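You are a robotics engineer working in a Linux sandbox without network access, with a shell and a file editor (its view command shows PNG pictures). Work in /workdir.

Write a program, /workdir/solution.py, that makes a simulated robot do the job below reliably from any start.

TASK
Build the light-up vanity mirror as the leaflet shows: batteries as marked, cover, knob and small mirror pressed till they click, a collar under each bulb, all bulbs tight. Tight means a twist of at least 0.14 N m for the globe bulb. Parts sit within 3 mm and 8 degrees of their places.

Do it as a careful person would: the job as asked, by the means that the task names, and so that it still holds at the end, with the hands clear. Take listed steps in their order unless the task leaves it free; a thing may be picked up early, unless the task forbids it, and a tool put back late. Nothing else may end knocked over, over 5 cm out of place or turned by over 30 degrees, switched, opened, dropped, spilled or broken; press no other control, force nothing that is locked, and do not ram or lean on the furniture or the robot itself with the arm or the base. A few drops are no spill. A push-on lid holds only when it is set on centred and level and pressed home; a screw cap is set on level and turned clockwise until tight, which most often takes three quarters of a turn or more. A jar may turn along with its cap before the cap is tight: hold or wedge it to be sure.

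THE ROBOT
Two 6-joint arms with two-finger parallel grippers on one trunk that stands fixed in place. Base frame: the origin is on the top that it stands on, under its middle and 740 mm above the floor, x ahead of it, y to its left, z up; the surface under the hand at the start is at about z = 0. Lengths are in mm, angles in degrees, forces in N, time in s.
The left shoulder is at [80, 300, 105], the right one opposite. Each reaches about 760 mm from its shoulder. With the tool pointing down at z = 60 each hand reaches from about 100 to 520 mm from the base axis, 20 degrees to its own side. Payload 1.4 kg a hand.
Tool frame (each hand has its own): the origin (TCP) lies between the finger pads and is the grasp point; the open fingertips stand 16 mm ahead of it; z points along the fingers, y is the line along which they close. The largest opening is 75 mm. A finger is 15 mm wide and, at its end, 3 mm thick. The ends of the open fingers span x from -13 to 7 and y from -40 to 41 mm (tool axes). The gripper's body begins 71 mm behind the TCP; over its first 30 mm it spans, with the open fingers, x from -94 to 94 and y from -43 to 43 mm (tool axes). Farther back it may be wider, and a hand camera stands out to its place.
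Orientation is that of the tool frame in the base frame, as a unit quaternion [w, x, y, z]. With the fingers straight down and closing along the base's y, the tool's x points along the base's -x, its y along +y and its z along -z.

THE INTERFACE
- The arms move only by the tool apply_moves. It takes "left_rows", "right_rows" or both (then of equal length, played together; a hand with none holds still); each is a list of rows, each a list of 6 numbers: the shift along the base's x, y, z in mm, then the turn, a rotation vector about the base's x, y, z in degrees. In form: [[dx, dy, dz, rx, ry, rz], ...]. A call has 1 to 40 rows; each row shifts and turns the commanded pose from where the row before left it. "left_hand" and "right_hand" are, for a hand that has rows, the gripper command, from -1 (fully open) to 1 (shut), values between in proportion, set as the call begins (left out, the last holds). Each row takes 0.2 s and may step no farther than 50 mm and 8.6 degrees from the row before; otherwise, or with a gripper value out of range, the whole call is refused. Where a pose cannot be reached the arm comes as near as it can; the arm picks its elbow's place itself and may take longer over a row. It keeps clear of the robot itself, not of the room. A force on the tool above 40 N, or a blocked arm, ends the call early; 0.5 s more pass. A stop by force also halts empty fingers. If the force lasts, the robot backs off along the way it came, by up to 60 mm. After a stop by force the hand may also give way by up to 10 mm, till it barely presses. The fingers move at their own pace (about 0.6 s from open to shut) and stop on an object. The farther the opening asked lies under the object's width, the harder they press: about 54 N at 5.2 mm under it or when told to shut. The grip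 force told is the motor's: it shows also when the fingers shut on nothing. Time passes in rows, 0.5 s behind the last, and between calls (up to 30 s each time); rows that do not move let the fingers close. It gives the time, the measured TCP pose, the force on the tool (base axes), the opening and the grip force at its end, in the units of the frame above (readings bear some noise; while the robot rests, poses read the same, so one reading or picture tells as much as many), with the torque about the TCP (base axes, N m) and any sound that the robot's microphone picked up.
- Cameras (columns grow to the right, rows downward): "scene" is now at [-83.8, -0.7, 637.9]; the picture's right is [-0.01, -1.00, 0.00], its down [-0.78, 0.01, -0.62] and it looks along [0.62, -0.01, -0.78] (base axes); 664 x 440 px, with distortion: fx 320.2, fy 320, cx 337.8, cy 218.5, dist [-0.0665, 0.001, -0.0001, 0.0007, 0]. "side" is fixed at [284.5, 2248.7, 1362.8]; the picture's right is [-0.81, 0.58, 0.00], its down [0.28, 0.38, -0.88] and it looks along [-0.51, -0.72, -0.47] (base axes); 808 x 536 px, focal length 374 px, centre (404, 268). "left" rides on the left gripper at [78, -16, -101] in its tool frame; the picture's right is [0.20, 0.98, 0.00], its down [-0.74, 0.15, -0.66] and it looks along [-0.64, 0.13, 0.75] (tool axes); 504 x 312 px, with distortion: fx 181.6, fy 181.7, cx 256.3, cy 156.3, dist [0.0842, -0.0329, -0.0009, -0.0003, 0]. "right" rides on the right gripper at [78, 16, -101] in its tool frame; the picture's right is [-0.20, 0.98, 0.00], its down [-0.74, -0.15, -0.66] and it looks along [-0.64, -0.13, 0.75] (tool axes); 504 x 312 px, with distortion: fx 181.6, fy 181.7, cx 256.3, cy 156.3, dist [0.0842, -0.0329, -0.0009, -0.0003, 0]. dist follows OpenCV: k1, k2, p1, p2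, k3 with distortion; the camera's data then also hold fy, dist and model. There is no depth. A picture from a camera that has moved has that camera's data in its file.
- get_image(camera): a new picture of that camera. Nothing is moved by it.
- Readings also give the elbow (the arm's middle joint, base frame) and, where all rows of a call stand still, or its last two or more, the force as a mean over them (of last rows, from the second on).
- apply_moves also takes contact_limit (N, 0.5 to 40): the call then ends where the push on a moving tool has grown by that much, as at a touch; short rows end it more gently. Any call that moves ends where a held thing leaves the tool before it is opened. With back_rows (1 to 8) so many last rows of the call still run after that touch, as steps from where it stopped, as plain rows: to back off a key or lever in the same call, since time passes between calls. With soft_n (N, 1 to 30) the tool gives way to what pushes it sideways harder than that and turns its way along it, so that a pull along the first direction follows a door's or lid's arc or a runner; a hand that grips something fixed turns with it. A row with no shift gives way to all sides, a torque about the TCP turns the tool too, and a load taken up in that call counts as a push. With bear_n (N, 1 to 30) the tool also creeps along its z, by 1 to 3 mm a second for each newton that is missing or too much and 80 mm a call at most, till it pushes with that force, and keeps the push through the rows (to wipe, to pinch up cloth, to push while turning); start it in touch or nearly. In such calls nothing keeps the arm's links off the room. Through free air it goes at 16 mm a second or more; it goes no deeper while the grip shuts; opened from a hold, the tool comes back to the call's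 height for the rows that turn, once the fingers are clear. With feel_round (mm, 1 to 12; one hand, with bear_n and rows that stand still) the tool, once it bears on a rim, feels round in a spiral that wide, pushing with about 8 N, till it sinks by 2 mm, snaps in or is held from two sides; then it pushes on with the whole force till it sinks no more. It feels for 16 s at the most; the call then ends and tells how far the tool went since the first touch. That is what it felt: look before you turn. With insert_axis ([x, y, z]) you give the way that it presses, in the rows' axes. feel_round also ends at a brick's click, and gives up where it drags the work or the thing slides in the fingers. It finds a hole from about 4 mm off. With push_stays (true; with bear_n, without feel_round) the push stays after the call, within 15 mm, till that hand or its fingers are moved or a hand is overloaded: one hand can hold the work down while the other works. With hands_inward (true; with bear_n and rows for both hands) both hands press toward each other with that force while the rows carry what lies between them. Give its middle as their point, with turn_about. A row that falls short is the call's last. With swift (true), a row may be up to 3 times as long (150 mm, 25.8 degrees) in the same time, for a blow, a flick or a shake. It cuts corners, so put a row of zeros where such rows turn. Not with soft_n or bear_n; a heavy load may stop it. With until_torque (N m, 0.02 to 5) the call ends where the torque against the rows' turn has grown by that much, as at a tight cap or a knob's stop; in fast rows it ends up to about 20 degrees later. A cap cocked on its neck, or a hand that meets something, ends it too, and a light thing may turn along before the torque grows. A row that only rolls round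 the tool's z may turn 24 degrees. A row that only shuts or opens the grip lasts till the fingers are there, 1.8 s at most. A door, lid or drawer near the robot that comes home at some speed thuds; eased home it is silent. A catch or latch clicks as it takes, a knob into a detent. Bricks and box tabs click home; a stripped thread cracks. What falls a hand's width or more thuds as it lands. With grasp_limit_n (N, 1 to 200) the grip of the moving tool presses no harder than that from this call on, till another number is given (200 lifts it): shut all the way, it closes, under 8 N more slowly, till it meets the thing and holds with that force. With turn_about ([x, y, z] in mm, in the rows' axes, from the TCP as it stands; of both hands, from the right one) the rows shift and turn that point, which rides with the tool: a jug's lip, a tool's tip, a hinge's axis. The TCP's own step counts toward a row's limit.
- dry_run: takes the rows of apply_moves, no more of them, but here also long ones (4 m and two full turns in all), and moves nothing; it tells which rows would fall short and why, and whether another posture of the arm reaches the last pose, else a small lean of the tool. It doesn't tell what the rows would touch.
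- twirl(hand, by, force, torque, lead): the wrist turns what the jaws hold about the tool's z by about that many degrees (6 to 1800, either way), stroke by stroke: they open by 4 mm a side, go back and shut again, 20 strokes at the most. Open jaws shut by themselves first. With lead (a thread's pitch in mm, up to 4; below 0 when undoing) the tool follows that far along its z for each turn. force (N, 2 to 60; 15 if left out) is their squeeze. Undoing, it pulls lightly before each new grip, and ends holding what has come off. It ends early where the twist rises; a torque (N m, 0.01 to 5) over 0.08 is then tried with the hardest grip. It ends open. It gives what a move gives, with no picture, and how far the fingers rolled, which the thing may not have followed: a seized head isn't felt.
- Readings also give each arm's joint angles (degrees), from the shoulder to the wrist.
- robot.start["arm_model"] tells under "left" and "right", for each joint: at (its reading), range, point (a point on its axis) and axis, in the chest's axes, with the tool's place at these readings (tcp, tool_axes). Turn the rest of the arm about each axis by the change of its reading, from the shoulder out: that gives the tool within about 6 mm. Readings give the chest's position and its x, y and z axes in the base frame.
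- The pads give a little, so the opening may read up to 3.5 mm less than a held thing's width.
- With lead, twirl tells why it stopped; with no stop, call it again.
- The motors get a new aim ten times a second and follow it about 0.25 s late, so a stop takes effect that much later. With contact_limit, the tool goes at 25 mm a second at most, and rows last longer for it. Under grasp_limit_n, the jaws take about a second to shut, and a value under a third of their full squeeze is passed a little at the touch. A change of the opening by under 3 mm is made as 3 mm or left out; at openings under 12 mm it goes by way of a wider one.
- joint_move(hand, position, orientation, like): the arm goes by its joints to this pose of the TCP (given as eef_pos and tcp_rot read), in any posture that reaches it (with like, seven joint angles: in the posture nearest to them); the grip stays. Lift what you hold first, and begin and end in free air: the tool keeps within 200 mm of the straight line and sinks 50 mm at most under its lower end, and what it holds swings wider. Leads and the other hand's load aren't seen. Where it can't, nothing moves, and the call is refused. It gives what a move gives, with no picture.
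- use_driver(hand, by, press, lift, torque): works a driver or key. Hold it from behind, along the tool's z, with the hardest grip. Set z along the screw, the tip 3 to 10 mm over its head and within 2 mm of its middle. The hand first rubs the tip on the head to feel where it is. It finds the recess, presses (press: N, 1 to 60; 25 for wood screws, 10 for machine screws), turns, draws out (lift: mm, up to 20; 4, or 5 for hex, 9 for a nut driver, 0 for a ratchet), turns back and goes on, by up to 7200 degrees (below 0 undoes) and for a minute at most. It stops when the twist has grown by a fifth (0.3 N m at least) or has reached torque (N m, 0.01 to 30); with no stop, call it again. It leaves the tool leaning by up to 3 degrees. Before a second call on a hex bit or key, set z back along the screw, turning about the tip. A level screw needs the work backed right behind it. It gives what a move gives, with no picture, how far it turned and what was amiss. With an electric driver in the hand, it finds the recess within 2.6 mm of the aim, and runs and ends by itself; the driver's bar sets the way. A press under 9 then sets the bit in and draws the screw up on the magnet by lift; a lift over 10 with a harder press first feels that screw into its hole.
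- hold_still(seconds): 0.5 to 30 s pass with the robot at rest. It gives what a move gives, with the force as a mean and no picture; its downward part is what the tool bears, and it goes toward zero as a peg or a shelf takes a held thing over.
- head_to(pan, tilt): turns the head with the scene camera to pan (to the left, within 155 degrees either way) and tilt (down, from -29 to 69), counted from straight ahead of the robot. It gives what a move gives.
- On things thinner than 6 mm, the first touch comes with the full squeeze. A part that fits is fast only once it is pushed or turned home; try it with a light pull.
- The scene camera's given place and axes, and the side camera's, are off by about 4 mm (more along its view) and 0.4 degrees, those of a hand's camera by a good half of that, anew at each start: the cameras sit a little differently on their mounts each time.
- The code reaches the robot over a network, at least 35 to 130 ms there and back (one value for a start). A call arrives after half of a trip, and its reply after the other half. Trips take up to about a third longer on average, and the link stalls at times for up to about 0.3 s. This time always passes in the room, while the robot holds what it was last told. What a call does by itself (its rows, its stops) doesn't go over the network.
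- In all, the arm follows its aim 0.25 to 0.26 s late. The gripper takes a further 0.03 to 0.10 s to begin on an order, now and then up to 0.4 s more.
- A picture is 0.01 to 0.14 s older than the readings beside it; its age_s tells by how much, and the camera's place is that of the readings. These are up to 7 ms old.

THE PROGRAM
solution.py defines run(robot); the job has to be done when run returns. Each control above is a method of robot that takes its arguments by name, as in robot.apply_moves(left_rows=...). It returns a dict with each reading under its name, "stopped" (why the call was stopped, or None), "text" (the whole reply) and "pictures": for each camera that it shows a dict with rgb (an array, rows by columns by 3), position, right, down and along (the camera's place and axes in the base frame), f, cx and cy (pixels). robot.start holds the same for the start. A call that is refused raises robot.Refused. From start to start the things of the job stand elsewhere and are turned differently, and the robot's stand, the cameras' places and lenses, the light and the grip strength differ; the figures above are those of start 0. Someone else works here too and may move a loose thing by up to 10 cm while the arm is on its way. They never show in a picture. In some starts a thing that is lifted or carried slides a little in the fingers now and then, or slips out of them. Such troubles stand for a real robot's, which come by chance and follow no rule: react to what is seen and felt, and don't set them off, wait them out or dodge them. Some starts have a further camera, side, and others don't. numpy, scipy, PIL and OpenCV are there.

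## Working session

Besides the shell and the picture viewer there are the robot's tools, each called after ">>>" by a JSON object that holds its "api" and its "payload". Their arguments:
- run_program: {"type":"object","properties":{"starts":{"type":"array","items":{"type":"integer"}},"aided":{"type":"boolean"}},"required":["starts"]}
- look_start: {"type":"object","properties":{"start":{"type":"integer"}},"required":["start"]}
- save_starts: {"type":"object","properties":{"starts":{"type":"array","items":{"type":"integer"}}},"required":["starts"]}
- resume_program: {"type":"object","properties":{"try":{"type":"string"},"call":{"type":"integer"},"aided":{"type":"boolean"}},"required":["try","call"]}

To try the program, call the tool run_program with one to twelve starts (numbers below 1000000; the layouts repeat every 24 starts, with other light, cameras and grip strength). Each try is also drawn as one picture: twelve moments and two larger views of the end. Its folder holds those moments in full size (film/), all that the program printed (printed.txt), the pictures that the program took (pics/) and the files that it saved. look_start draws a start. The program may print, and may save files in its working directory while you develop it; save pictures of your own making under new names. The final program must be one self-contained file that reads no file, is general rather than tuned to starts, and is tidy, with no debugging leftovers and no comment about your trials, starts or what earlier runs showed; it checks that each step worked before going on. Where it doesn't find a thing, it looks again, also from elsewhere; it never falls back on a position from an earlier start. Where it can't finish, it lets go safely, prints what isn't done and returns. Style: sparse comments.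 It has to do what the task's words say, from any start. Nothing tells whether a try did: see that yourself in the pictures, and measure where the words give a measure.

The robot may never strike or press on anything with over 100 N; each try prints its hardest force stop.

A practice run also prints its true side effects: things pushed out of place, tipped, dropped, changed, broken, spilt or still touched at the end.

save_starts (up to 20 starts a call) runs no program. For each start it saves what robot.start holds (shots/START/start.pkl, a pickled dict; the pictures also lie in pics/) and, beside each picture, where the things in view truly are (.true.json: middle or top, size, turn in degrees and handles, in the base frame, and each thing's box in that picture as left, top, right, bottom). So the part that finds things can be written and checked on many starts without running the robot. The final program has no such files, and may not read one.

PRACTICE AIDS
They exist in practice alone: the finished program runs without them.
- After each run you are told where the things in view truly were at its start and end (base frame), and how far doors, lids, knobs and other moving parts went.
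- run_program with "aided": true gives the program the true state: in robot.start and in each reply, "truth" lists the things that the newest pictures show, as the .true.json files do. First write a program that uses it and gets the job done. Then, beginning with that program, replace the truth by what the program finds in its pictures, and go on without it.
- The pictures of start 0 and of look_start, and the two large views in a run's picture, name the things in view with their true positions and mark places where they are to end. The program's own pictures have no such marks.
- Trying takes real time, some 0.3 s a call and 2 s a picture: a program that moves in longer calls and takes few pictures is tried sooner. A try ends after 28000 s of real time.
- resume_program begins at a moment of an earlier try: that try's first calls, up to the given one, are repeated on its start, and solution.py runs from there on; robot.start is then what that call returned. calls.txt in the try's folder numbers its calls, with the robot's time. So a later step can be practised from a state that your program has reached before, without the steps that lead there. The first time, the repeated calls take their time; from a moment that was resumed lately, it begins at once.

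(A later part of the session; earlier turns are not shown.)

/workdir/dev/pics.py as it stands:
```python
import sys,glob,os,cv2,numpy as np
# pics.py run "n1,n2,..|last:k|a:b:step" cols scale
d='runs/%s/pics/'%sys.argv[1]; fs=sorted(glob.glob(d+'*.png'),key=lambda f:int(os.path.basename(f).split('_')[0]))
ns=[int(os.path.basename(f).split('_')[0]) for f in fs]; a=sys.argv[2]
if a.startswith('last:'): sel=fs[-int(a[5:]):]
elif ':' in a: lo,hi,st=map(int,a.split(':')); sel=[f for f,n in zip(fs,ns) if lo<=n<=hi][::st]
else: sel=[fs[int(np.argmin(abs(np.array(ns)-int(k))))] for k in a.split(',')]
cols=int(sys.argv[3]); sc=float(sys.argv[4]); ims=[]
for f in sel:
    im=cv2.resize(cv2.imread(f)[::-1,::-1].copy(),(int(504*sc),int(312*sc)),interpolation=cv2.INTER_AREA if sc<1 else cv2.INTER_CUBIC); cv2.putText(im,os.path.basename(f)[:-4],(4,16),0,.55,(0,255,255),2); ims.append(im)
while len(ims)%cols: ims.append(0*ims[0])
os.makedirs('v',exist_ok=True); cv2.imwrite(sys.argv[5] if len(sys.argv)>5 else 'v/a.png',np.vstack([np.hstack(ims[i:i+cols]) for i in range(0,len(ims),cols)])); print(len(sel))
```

```bash
cd /workdir; cat src/g_plan.py; cat src/i_job.py
```

```text
# ---------------------------------------------------------- choosing a grasp

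Plan = collections.namedtuple('Plan', 'cost arm part grasp goal')


def away(T, height):
    """Tool poses raised within the plane between the fingers."""
    y = T[..., :3, 1]
    return pose(height * unit(Z - y[..., 2:] * y)) @ T


class Planner(Bench):
    def rate(self, arm, part, T, opening, rise):
        """The cost of putting the tool at each pose from above; infinite where it can't."""
        cost = np.full(len(T), np.inf)
        a, above = arm.solve(T), arm.solve(away(T, rise))
        margin = np.minimum(arm.margin(a), arm.margin(above))
        ok = (margin > 2.5) & (T[:, 2, 2] < -.45)
        if not ok.any():
            return cost
        other = self.other(arm)
        solids = self.solids(None, [part]) + self.arm_solids(other, other.home)
        near = [s for s in solids if s.distance(T[ok][:, :3, 3]).min() < 330]
        floors, things = [s for s in near if s.floor], [s for s in near if not s.floor]
        hand = hand_balls(arm, opening)
        low, high = body_balls(arm, a[ok], hand), body_balls(arm, above[ok], hand)
        fingers = np.arange(2 * len(FINGER)) + low.shape[1] - len(hand)
        room = np.minimum(clearance(low, things, table=False), clearance(high, things, table=False))
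        body = np.minimum(clearance(np.delete(low, fingers, 1), floors + things), inner_room(a[ok], hand))
        tips = clearance(low[:, fingers], floors)
        penalty = (40 * np.exp(-room / 2.5) + 40 * np.exp(-body / 5) + 30 * np.exp(-margin[ok] / 5)
                   + .008 * angle(T[ok][:, :3, 2], -Z) ** 2 + .02 * abs(a[ok][:, 5]) + 12 * stretch(a[ok]))
        aside = np.min([clearance(low[:, fingers] + [*d, 0], floors) for d in 3.5 * circle(4)], 0)
        bulk = low[:, -len(hand):][:, hand[:, 2] < -20]
        penalty += 18 * (aside < 0) - np.minimum(0, clearance(bulk, clutter(self.board), table=False))
        for snag in self.snags:
            skew = 90 - abs(90 - angle(T[ok][:, :3, 1], snag[:3, 1]))
            penalty += 45 * np.exp(-(norm((T[ok] - snag)[:, :3, 3], axis=1) / 18) ** 2 - (skew / 20) ** 2)
        cost[ok] = np.where((room > 1 - 2.5 * min(2, part.failures)) & (body > 3) & (tips > .5), penalty, np.inf)
        return cost

    def outlook(self, arm, T):
        """A cost for seeing little of the frame from these tool poses."""
        p = apply(inv(T @ arm.mount()) @ self.frame(), PROBES[::3])
        x, y = p[..., 0] / p[..., 2], p[..., 1] / p[..., 2]
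        seen = (p[..., 2] > 30) & (abs(x) < 1.25) & (abs(y) < .8) & ((y < -.2) | (abs(x) > .55))
        return 25 * np.exp(-seen.sum(-1) / 12)

    def carry_plan(self, arm, part, start, goals, later=None):
        """The cheapest grasp to take the part at start and set it at one of the goals.

        later is what each goal will cost afterwards; without it the goals are on the frame.
        """
        options = []
        for family in part.grasps(later is None):
            cost = family.cost + self.rate(arm, part, start @ family.T, family.spread, 30)
            cost += self.random.uniform(0, 8 * part.failures, len(cost))
            options += [family._replace(T=G, cost=c) for G, c in zip(family.T, cost) if c < np.inf]
        best, known = Plan(np.inf, arm, part, None, None), {}
        for grasp in sorted(options, key=lambda grasp: grasp.cost):
            if grasp.cost + (0 if later is None else later.min()) >= best.cost:
                break
            T = goals @ grasp.T
            keys = [t.tobytes() for t in (T + 1e-7).round(2) + 0]
            if any(key not in known for key in keys):
                cost = self.rate(arm, part, T, grasp.width + 8, 22)
                known.update(zip(keys, cost + (self.outlook(arm, T) if later is None else later)))
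            cost = grasp.cost + np.array([known[key] for key in keys])
            if cost.min() < best.cost:
                best = Plan(cost.min(), arm, part, grasp, goals[cost.argmin()])
        return best

    def adapted(self, plan, goals):
        """The goal to head for, now that it is known how the part sits in the hand."""
        arm, part = plan.arm, plan.part
        goals = np.concatenate([plan.goal[None], goals])
        T = goals @ inv(part.T)
        cost = self.rate(arm, part, raised(T, 3), arm.opening + 8, 20) + self.outlook(arm, T)
        if arm.margin(arm.solve(raised(T[0], np.array([0, 22])))).min() > 1:
            cost[0] = min(cost[0] - 10, 99 if norm(gap(part.T, inv(plan.grasp.T))[3:]) < 9 else np.inf)
        if np.isinf(cost.min()):
            raise Trouble(f'the {part.name} sits badly in the fingers')
        return goals[cost.argmin()]

    def direct_plan(self, part, start, goal):
        arms = [arm for arm in self.arms if max(norm((T - arm.foot)[:2, 3]) for T in (start, goal)) < 720]
        plans = [self.carry_plan(arm, part, start, goal @ part.alike()) for arm in arms]
        return min(plans + [Plan(np.inf, None, part, None, None)], key=lambda plan: plan.cost)

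    def free_spots(self, part, arms):
        """Poses in which the part can lie for a while, handy for these arms."""
        points = apply(self.board, spots(range(-280, 181, 20), range(-420, 421, 20), 0))
        points[:, 2] = self.floor(points)
        things = [s for s in self.solids(None, [part]) if not s.floor] + frame_solids(self.frame())[:1]
        room = clearance(np.c_[points + 25 * Z, 0 * points[:, 0] + 35][:, None], things, False)
        merit = 2 * room - sum(abs(norm(points - arm.foot[:3, 3], axis=1) - 290) for arm in arms)
        poses = []
        for i in peaks(np.where((room > 8) & (points[:, 0] > 90), merit + 1e3, 0), points, 45, 30, 0):
            T = pose(points[i]) @ part.rests()
            balls = carried(T, part.balls)
            level = (self.floor(balls[:, None, :, :3] + 22 * circle(4)[:, None]) == points[i, 2]).all((1, 2))
            poses.append(T[level & (clearance(balls, things, False) > 16)])
        return np.concatenate([T for T in poses if len(T)][:5] + [np.zeros((0, 4, 4))])

    def relay_plan(self, part, goal):
        """The cheapest way to lay the part down where it is easier to take to the goal."""
        arm, alike = self.nearest(part.T), part.alike()
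        rests = self.free_spots(part, (arm, self.nearest(goal)))
        later = np.array([self.direct_plan(part, T, goal).cost for T in rests])
        keep = np.argsort(later)[:14]
        if not np.isfinite(later).any():
            return Plan(np.inf, arm, part, None, None)
        return self.carry_plan(arm, part, part.T, (rests[keep, None] @ alike).reshape(-1, 4, 4),
                               np.repeat(later[keep], len(alike)))

    def drag_plan(self, part):
        """An arm, a pose of its shut fingertips on the part, and a shift to a handier spot."""
        arm = self.nearest(part.T)
        balls, foot = part.spheres(None), arm.foot[:3, 3]
        points = [part.T[:3, 3] + 4 * Z] if isinstance(part, Collar) else []
        points += sorted(balls[:, :3] + balls[:, 3:] * Z, key=lambda p: norm(p - foot) - 9 * p[2])[:3]
        things = [s for s in self.solids(None, [part]) if not s.floor] + frame_solids(self.frame())[:1]
        shifts = np.vstack([length * circle(18) for length in (55, 110)])
        room = np.array([clearance(carried(pose(k * shifts), balls), things, False) for k in (.2, .4, .6, .8, 1)])
        toll = (.3 * abs(norm(part.T[:3, 3] + shifts - foot, axis=1) - 330) - 3 * np.minimum(room.min(0), 3)
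                - np.minimum(room[-1], 25) + self.random.uniform(0, 2 * part.failures, len(shifts)))
        spin, pitch, roll = combinations(range(-24, 25, 8), range(0, 63, 4), range(-105, 106, 15))
        for point in points:
            T = (pose(point) @ turn(Z, heading(point - foot) + spin) @ turn(Y, -pitch) @ DOWN @ turn(Z, roll)
                 @ pose((-2, 0, -16)))
            first = self.rate(arm, part, T, 0, 12)
            T, first = T[first < np.inf], first[first < np.inf]
            for shift in shifts[np.argsort(toll)[:6]] if len(T) else ():
                cost = first + sum(self.rate(arm, part, pose(k * shift) @ T, 0, 12) for k in (.5, 1))
                if cost.min() < np.inf:
                    return arm, T[cost.argmin()], shift
        raise Trouble(f'the {part.name} is out of reach')

    def sweep_plan(self, arm, part):
        """The best clockwise sweep of the tool round a standing bulb, in the bulb's axes."""
        best = (-np.inf, None)
        for tilt in (0, 9, -9, 17, -17, 25, -25, 33, -33):
            G = turn(Z, np.arange(360, -180, -5)) @ turn(Y, tilt) @ DOWN @ pose((0, 0, -4))
            T = self.frame() @ part.place @ G
            cost = np.maximum(*(self.rate(arm, part, raised(T, h), 54, 20) for h in (0, part.lodge - part.seat)))
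            good = (cost - .008 * tilt ** 2 < 15)[1:] & (abs(np.diff(arm.solve(T), axis=0)).max(1) < 11)
            for start in np.flatnonzero(good[:72]):
                count = np.r_[good[start:start + 32], False].argmin()
                merit = count - cost[start + 1:start + count + 1].mean()
                if count > 5 and merit > best[0]:
                    best = (merit, G[start + 1:start + count + 1])
        return best


# ----------------------------------------------------------------- the job

class Seat:
    def __init__(self, kind, xy, yaw=0):
        self.kind, self.T = kind, pose((*xy, kind.seat)) @ turn(Z, yaw)
        self.part = self.arm = None

    def done(self):
        return self.part is not None and self.part.fast


class Assembly(Handler):
    def prepare(self):
        views = self.calibrate()
        self.scan(self.cells(), views)
        plus = [('red', sign, spots((-1.5, 0, 1.5), sign * np.array([17, 18.5, 20]), 31)) for sign in (1, -1)]
        ends = colour_scores(plus, self.frame() @ pose([(*xy, 0) for xy in BAYS]), views)
        self.seats = ([Seat(Battery, xy, 90 if end > 0 else -90) for xy, end in zip(BAYS, ends)]
                      + [Seat(Cover, HOLDER, 90), Seat(Knob, SHAFT), Seat(Mirror, PEG)]
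                      + [Seat(kind, xy) for kind in (Collar, Bulb) for xy in SOCKETS])

    def choose(self, seat):
        """The next carry for this seat, and whether it ends there."""
        parts, goal = [p for p in self.loose() if isinstance(p, seat.kind)], self.frame() @ seat.T
        if not parts:
            self.search_all()
            raise Trouble(f'no {seat.kind.name} was in sight')
        for part in parts:
            part.T = self.grounded(part)
        price = lambda plan: plan.cost + 12 * plan.part.failures + 150 * max(0, .5 - plan.part.score)
        direct = min((self.direct_plan(p, p.T, goal) for p in parts), key=price)
        parts.sort(key=lambda p: norm((p.T - goal)[:3, 3]) + 200 * p.failures - 500 * p.score)
        if direct.cost > 36 or direct.part.failures > 1:
            for part in parts:
                relay = self.relay_plan(part, goal)
                if price(relay) + 4 < price(direct):
                    return relay, False
        if direct.grasp is None:
            for part in parts:
                part.failures += 1
            if parts[0].failures > (2 if parts[0].stem else 1):
                self.drag(parts[0])
            raise Trouble(f'no {seat.kind.name} could be taken')
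        return direct, True

    def search_all(self):
        """Look the mat over again, and the table round it every second time."""
        self.searches, self.surveyed = self.searches + 1, False
        self.scan(self.cells(True, 0 if self.searches % 2 else 225))

    def confirm(self, arm, part):
        """Look whether the part is in its seat, from other sides too before denying it."""
        for attempt in range(3):
            if not attempt or self.face(arm, part.T[:3, 3] + self.random.normal(0, 10, 3), (150, 260), 45):
                view = self.sight(arm, False)
                T, share = fit_part(type(part)(part.T), part.T, [view], part.T, (2, 2, 1.5, 4, 4, 4), (4, 2, 2))
                miss, ray = gap(T, part.T)[:3], unit(T[:3, 3] - view.T[:3, 3])
                if share > .33 and norm(miss - .6 * ray * (ray @ miss)) < 3 and self.lean(part, T) < 8:
                    return True
        return False

    def fit(self, plan, seat):
        arm, part = plan.arm, plan.part
        before = self.frame()
        self.pick(arm, part, plan.grasp)
        goal, arm.clicked = inv(before) @ self.adapted(plan, before @ seat.T @ part.alike()), False
        for _ in range(3):
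            self.insert(arm, goal)
            if part.clicks and norm(part.T[:3, 3]) < 30:
                self.press(arm)
            if arm.clicked or not part.clicks or self.depth(arm) < (part.rim - part.lodge) / 2 + 1:
                break
            self.rise(arm, 25, raised)
        else:
            raise Trouble(f'the {part.name} does not stay in')
        self.let_go(arm)
        seat.part, seat.arm, part.place, part.fast, part.turned = part, arm, goal, arm.clicked, 0
        part.T = self.frame() @ part.sitting()
        self.doubt(.4, .15)
        self.rise(arm, 45, step=8)

    def secure(self, seat):
        """Press or turn the part home, unless it has clicked; what stays loose is taken up anew."""
        arm, part = seat.arm, seat.part
        there = part.fast or self.confirm(arm, part)
        if there and not part.fast:
            if isinstance(part, Bulb):
                part.fast = self.screw(part)
            else:
                part.fast = not part.clicks or self.tap(arm, part) or self.tap(arm, part)
        if part.fast:
            return
        part.failures += 1
        if part.turned > THREAD and there:
            part.turned = THREAD
        elif not part.turned or part.failures > 3:
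            seat.part, part.place = None, None
            self.suspects += [] if there else [part.T[:3, 3]]
        raise Trouble(f'the {part.name} is not home')

    def free_hands(self):
        """Lift the hands, and put back what they hold."""
        for arm in self.arms:
            part = arm.held
            if part and not self.holds(arm):
                arm.held = None
                self.mislay(part, arm.tool())
            elif not part and arm.tool()[2, 3] < 140:
                self.grip(arm, arm.opening + 12)
            if arm.tool()[2, 3] < 140:
                with contextlib.suppress(Trouble):
                    self.rise(arm, 45, raised)
            arm.resync()
            if arm.held:
                self.put_back(arm)

    def recover(self):
        self.free_hands()
        self.reframe()
        if self.suspects:
            cells = self.cells(True)
            near = norm(cells[:, None, :2] - np.array(self.suspects)[:, :2], axis=2).min(1) < 150
            if near.any():
                self.scan(cells[near])
            self.suspects = []

    def fill(self, seat):
        shaken, troubles, self.searches = False, 0, 0
        for _ in range(32):
            plan = None
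            try:
                if shaken:
                    self.recover()
                    if troubles % 5 == 0 and not seat.part:
                        self.search_all()
                shaken = False
                if seat.part:
                    return self.secure(seat)
                plan, final = self.choose(seat)
                if final:
                    self.fit(plan, seat)
                else:
                    self.pick(plan.arm, plan.part, plan.grasp)
                    self.lay(plan.arm, self.adapted(plan, plan.goal @ plan.part.twins[::3]))
            except self.mishaps as trouble:
                print(f'trying again: {trouble}')
                shaken, troubles = True, troubles + 1
                if plan:
                    plan.part.failures += 1
        raise Trouble(f'the {seat.kind.name} could not be fitted')

    def persist(self, step):
        for attempt in range(4):
            try:
                if attempt:
                    self.free_hands()
                return step()
            except self.mishaps as trouble:
                print(f'trying again: {trouble}')
        raise Trouble('the robot is stuck')

    def finish(self):
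        self.free_hands()
        for arm in self.arms:
            self.park(arm)


def run(robot):
    job = Assembly(robot)
    try:
        job.persist(job.unfold)
        job.persist(job.prepare)
        for seat in job.seats:
            job.fill(seat)
        print('the mirror is built')
    except Trouble as trouble:
        missing = ', '.join(seat.kind.name for seat in job.seats if not seat.done())
        print(f'{trouble}; not fitted: {missing or "any part"}')
    with contextlib.suppress(Trouble):
        job.persist(job.finish)
```

```bash
cd /workdir; cat src/b_arm.py; cat dev/only3.py; cat dev/mk.sh
```

```text
# -------------------------------------------------------------------- arms

STIFFNESS = np.radians([80, 80, 80, 10, 10, 10])
FRICTION = np.array([.26, .22, .22, .5, .4, .4])
HOME = np.array([0, -25, 5, 70, 0, 0.])
# Joint offsets, compliance, backlash, base shift, base tilt, camera shift, camera turn.
ERROR_MEAN = np.r_[[0] * 6, [.05] * 3, [.23] * 3, [.14] * 6, 0, 0, 0, 0, -.7, [0] * 6]
ERROR_SD = np.r_[[1.5] * 6, [.022] * 3, [.05] * 3, [.045] * 6, 8, 3, 2, .25, .45, [2] * 3, [.18] * 3]


def stretch(a):
    """From 0 to 1 as the elbow straightens, where the readings grow less reliable."""
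    return np.maximum(0, -32 - a[..., 2]) / 44


class Trouble(Exception):
    pass


class Arm:
    """One arm. Angles and poses are true ones, corrected by the estimated errors."""

    def __init__(self, robot, name, errors):
        self.robot, self.name, self.errors = robot, name, errors
        side = 1 if name == 'right' else -1
        self.signs = np.array([side, 1, 1, 1, -side, side])
        model, chest = robot.start['arm_model'][name], robot.start['chest position']
        self.foot = pose(np.add(model['point'][0], chest) * [1, 1, 0])
        shot = robot.start['pictures'][name]
        eye = pose(shot['position'], Rotation.from_matrix(
            np.c_[shot['right'], shot['down'], shot['along']]).as_matrix())
        self.lens = [shot[k] for k in ('f', 'fy', 'cx', 'cy', 'dist')]
        self.size, self.white = shot['rgb'].shape[:2], np.full(3, 200, np.float32)
        self.home = HOME - [25 * side, 0, 0, 0, 0, 0]
        self.held, self.fix, self.bias, self.clicked = None, np.eye(4), np.zeros(3), False
        self.drag = np.c_[FRICTION, np.zeros(6)]
        self.drag_doubt = np.tile(np.diag([.12, .25]) ** 2, (6, 1, 1))
        self.take(robot.start)
        self.command = self.read.copy()
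        self.given_mount = inv(self.foot @ forward(self.read)) @ eye

    def take(self, reply):
        self.reply = reply
        get = lambda key: np.array(reply[f'{self.name}_{key}'], float)
        a = (get('joint angles')[[0, 1, 3, 4, 5, 6]] - [0, 0, 90, 0, 90, 0]) * self.signs
        T = pose(get('eef_pos'), Rotation.from_quat(np.roll(get('tcp_rot'), -1)).as_matrix())
        J = jacobian(a)
        self.read = a + np.linalg.solve(J.T @ J + np.eye(6), J.T @ gap(T, self.foot @ forward(a)))
        self.opening = float(get('opening'))
        heard = str(reply.get('heard'))
        self.clicked = 'snap' in heard or 'click' in heard or self.clicked and 'pop' not in heard

    def twist(self, torque, errors):
        slack = np.tanh(torque / [.33, .33, .33, .11, .11, .11])
        return errors[:6] + errors[6:12] * torque + errors[12:18] * slack

    def base(self, errors=None):
        errors = self.errors if errors is None else errors
        return moved(self.foot, np.r_[errors[18:23], 0])

    def mount(self, errors=None):
        errors = self.errors if errors is None else errors
        return moved(self.given_mount, errors[23:29])

    def state(self):
        """Read angles and the torque that the joints carry."""
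        return self.read, weight_torque(self.read + self.errors[:6]) - self.effort()

    def effort(self):
        """The motors' torque beyond the weight. A stretched elbow strays from its command unloaded."""
        lead = self.command - self.read - self.drag[:, 1]
        stray = (lead[2] - np.clip(lead[2], -.5, .5)) * (self.read[2] < -30)
        return STIFFNESS * (lead - stray * np.array([0, -.49, 1, -.51, 0, 0]))

    def angles(self):
        read, torque = self.state()
        return read + self.twist(torque, self.errors)

    def tool(self, a=None):
        return self.base() @ forward(self.angles() if a is None else a)

    def camera(self, state, errors):
        a = state[0] + self.twist(state[1], errors)
        return self.base(errors) @ forward(a) @ self.mount(errors)

    def solve(self, T):
        return inverse(inv(self.base()) @ T)

    def margin(self, a):
        read = a - self.errors[:6]
        return np.nan_to_num(np.minimum(read - LOW, HIGH - read).min(-1), nan=-99)

    def aim(self, a, lead=0, push=None):
        """The command that holds the joints at a against friction and an outer force."""
        effort = STIFFNESS * lead
        if push is not None:
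            effort = effort + np.degrees(jacobian(a)[:3].T @ push) / 1000
        command = a - self.twist(weight_torque(a) - effort, self.errors) + effort / STIFFNESS + self.drag[:, 1]
        return np.clip(command, LOW + .3, HIGH - .3)

    def send(self, commands, **options):
        rows = []
        for command in commands:
            row = gap(forward(command), forward(self.command))
            parts = int(max(norm(row[:3]) / 49.5, norm(row[3:]) / 8.5)) + 1
            rows += [(row / parts).tolist()] * parts
            self.command = command
        for i in range(0, len(rows), 40):
            self.take(self.robot.apply_moves(**{f'{self.name}_rows': rows[i:i + 40]}, **options))
            if self.reply['stopped'] or any('out of reach' in key for key in self.reply):
                self.command = self.read.copy()
                if self.reply['stopped'] or abs(np.array(rows)).max() > 1e-3:
                    raise Trouble(f'the {self.name} arm was stopped: {self.reply["stopped"] or "out of reach"}')
                self.resync()

    def resync(self):
        """Set the commanded pose anew; rows only shift it, and a stop of either arm alters it."""
        T = self.foot @ forward(self.command)
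        with contextlib.suppress(self.robot.Refused):
            self.take(self.robot.joint_move(
                hand=self.name, position=T[:3, 3].tolist(), like=list(self.reply[f'{self.name}_joint angles']),
                orientation=np.roll(Rotation.from_matrix(T[:3, :3]).as_quat(), 1).tolist()))

    def friction(self, a):
        return self.drag[:, 0] + .05 * abs(weight_torque(a))

    def learn(self, motion):
        """Update each moving joint's friction and sag from how far it trails in free air."""
        surprise = self.effort() / STIFFNESS - np.sign(motion[-1]) * self.friction(self.read)
        self.drag[:, 1] *= .97
        steady = (abs(motion[-1]) > .06) & (abs(motion[-3:].sum(0)) > .7)
        for j in np.flatnonzero(steady & (abs(surprise) < .9) & (self.read[2] > -35)):
            h, P = np.array([np.sign(motion[-1, j]), 1]), self.drag_doubt[j] + np.diag([.01, .03]) ** 2
            gain = P @ h / (h @ P @ h + .14 ** 2)
            self.drag[j] += gain * surprise[j]
            self.drag_doubt[j] = P - np.outer(gain, h @ P)

    def glide(self, route, step=32, spin=7, push=None, rest=0, **options):
        """Pass through joint angles, slowing at the end and leading the friction."""
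        route = np.vstack([self.angles(), route])
        T = forward(route)
        sizes = [max(norm(g[:3]) / step, norm(g[3:]) / spin, abs(d).max() / spin)
                 for g, d in zip(map(gap, T[1:], T), np.diff(route, axis=0))]
        marks = np.r_[0, np.cumsum(np.maximum(sizes, 1e-6))]
        total = marks[-1]
        count = int(np.ceil(total + (2 if total > 2 else 0)))
        while True:
            speed = np.minimum(np.minimum(np.arange(count) + .8, np.arange(count, 0, -1) - .5), 2.2)
            at = np.cumsum(speed) / speed.sum() * total
            path = np.array([np.interp(at, marks, column) for column in route.T]).T
            motion = np.diff(np.vstack([route[0], path]), axis=0)
            leads = self.friction(path[-1]) * np.clip(motion / .03, -1, 1)
            commands = [self.aim(a, lead, push) for a, lead in zip(path, leads)]
            T = forward([self.command] + commands)
            if all(norm(g[:3]) < 49 and norm(g[3:]) < 8.5 for g in map(gap, T[1:], T)):
                self.send(commands + commands[-1:] * rest, **options)
                return motion
            count += 1 + count // 8

    def straight(self, T, start=None):
        start = self.tool() if start is None else start
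        g = gap(T, start)
        count = int(max(norm(g[:3]) / 12, norm(g[3:]) / 5)) + 1
        return self.solve(np.array([moved(start, g * k / count) for k in range(1, count + 1)]))
MAXT=14
ONLY=lambda k:k in (6,10,12,16)
_A2=Assembly
class Assembly(_A2):
    picky=False
    def loose(s):
        parts=super().loose()
        if s.picky:
            far=[p for p in parts if isinstance(p,Bulb) and norm((p.T-s.nearest(p.T).foot)[:2,3])>620 and p.score>.4]
            if far: return far
        return parts
    def choose(s,seat):
        s.picky=seat.kind is Bulb
        try: return super().choose(seat)
        finally: s.picky=False
    def search_all(s):
        s.picky=False; super().search_all()
    def sight(s,arm,*a):
        v=super().sight(arm,*a)
        if not arm.held: log('    fix',v.n,v.local is not None,gap(arm.fix@arm.tool(),arm.tool())[:3],'J3 %.0f'%arm.read[2])
        return v
#!/bin/bash
# mk.sh [extra python line]
cd /workdir; cat src/[a-z]_*.py dev/harness.py > solution.py; [ -n "$1" ] && echo "$1" >> solution.py; python -c "import ast;ast.parse(open('solution.py').read())"
```

```bash
cd /workdir; python dev/pics.py 042_start90 last:12 4 0.8 v/a.png; python dev/pics.py 042_start77 last:12 4 0.8 v/b.png; ls v | head
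```

```text
12
12
a.png
b.png
m0.png
m1.png
m2.png
m3.png
s0.png
```

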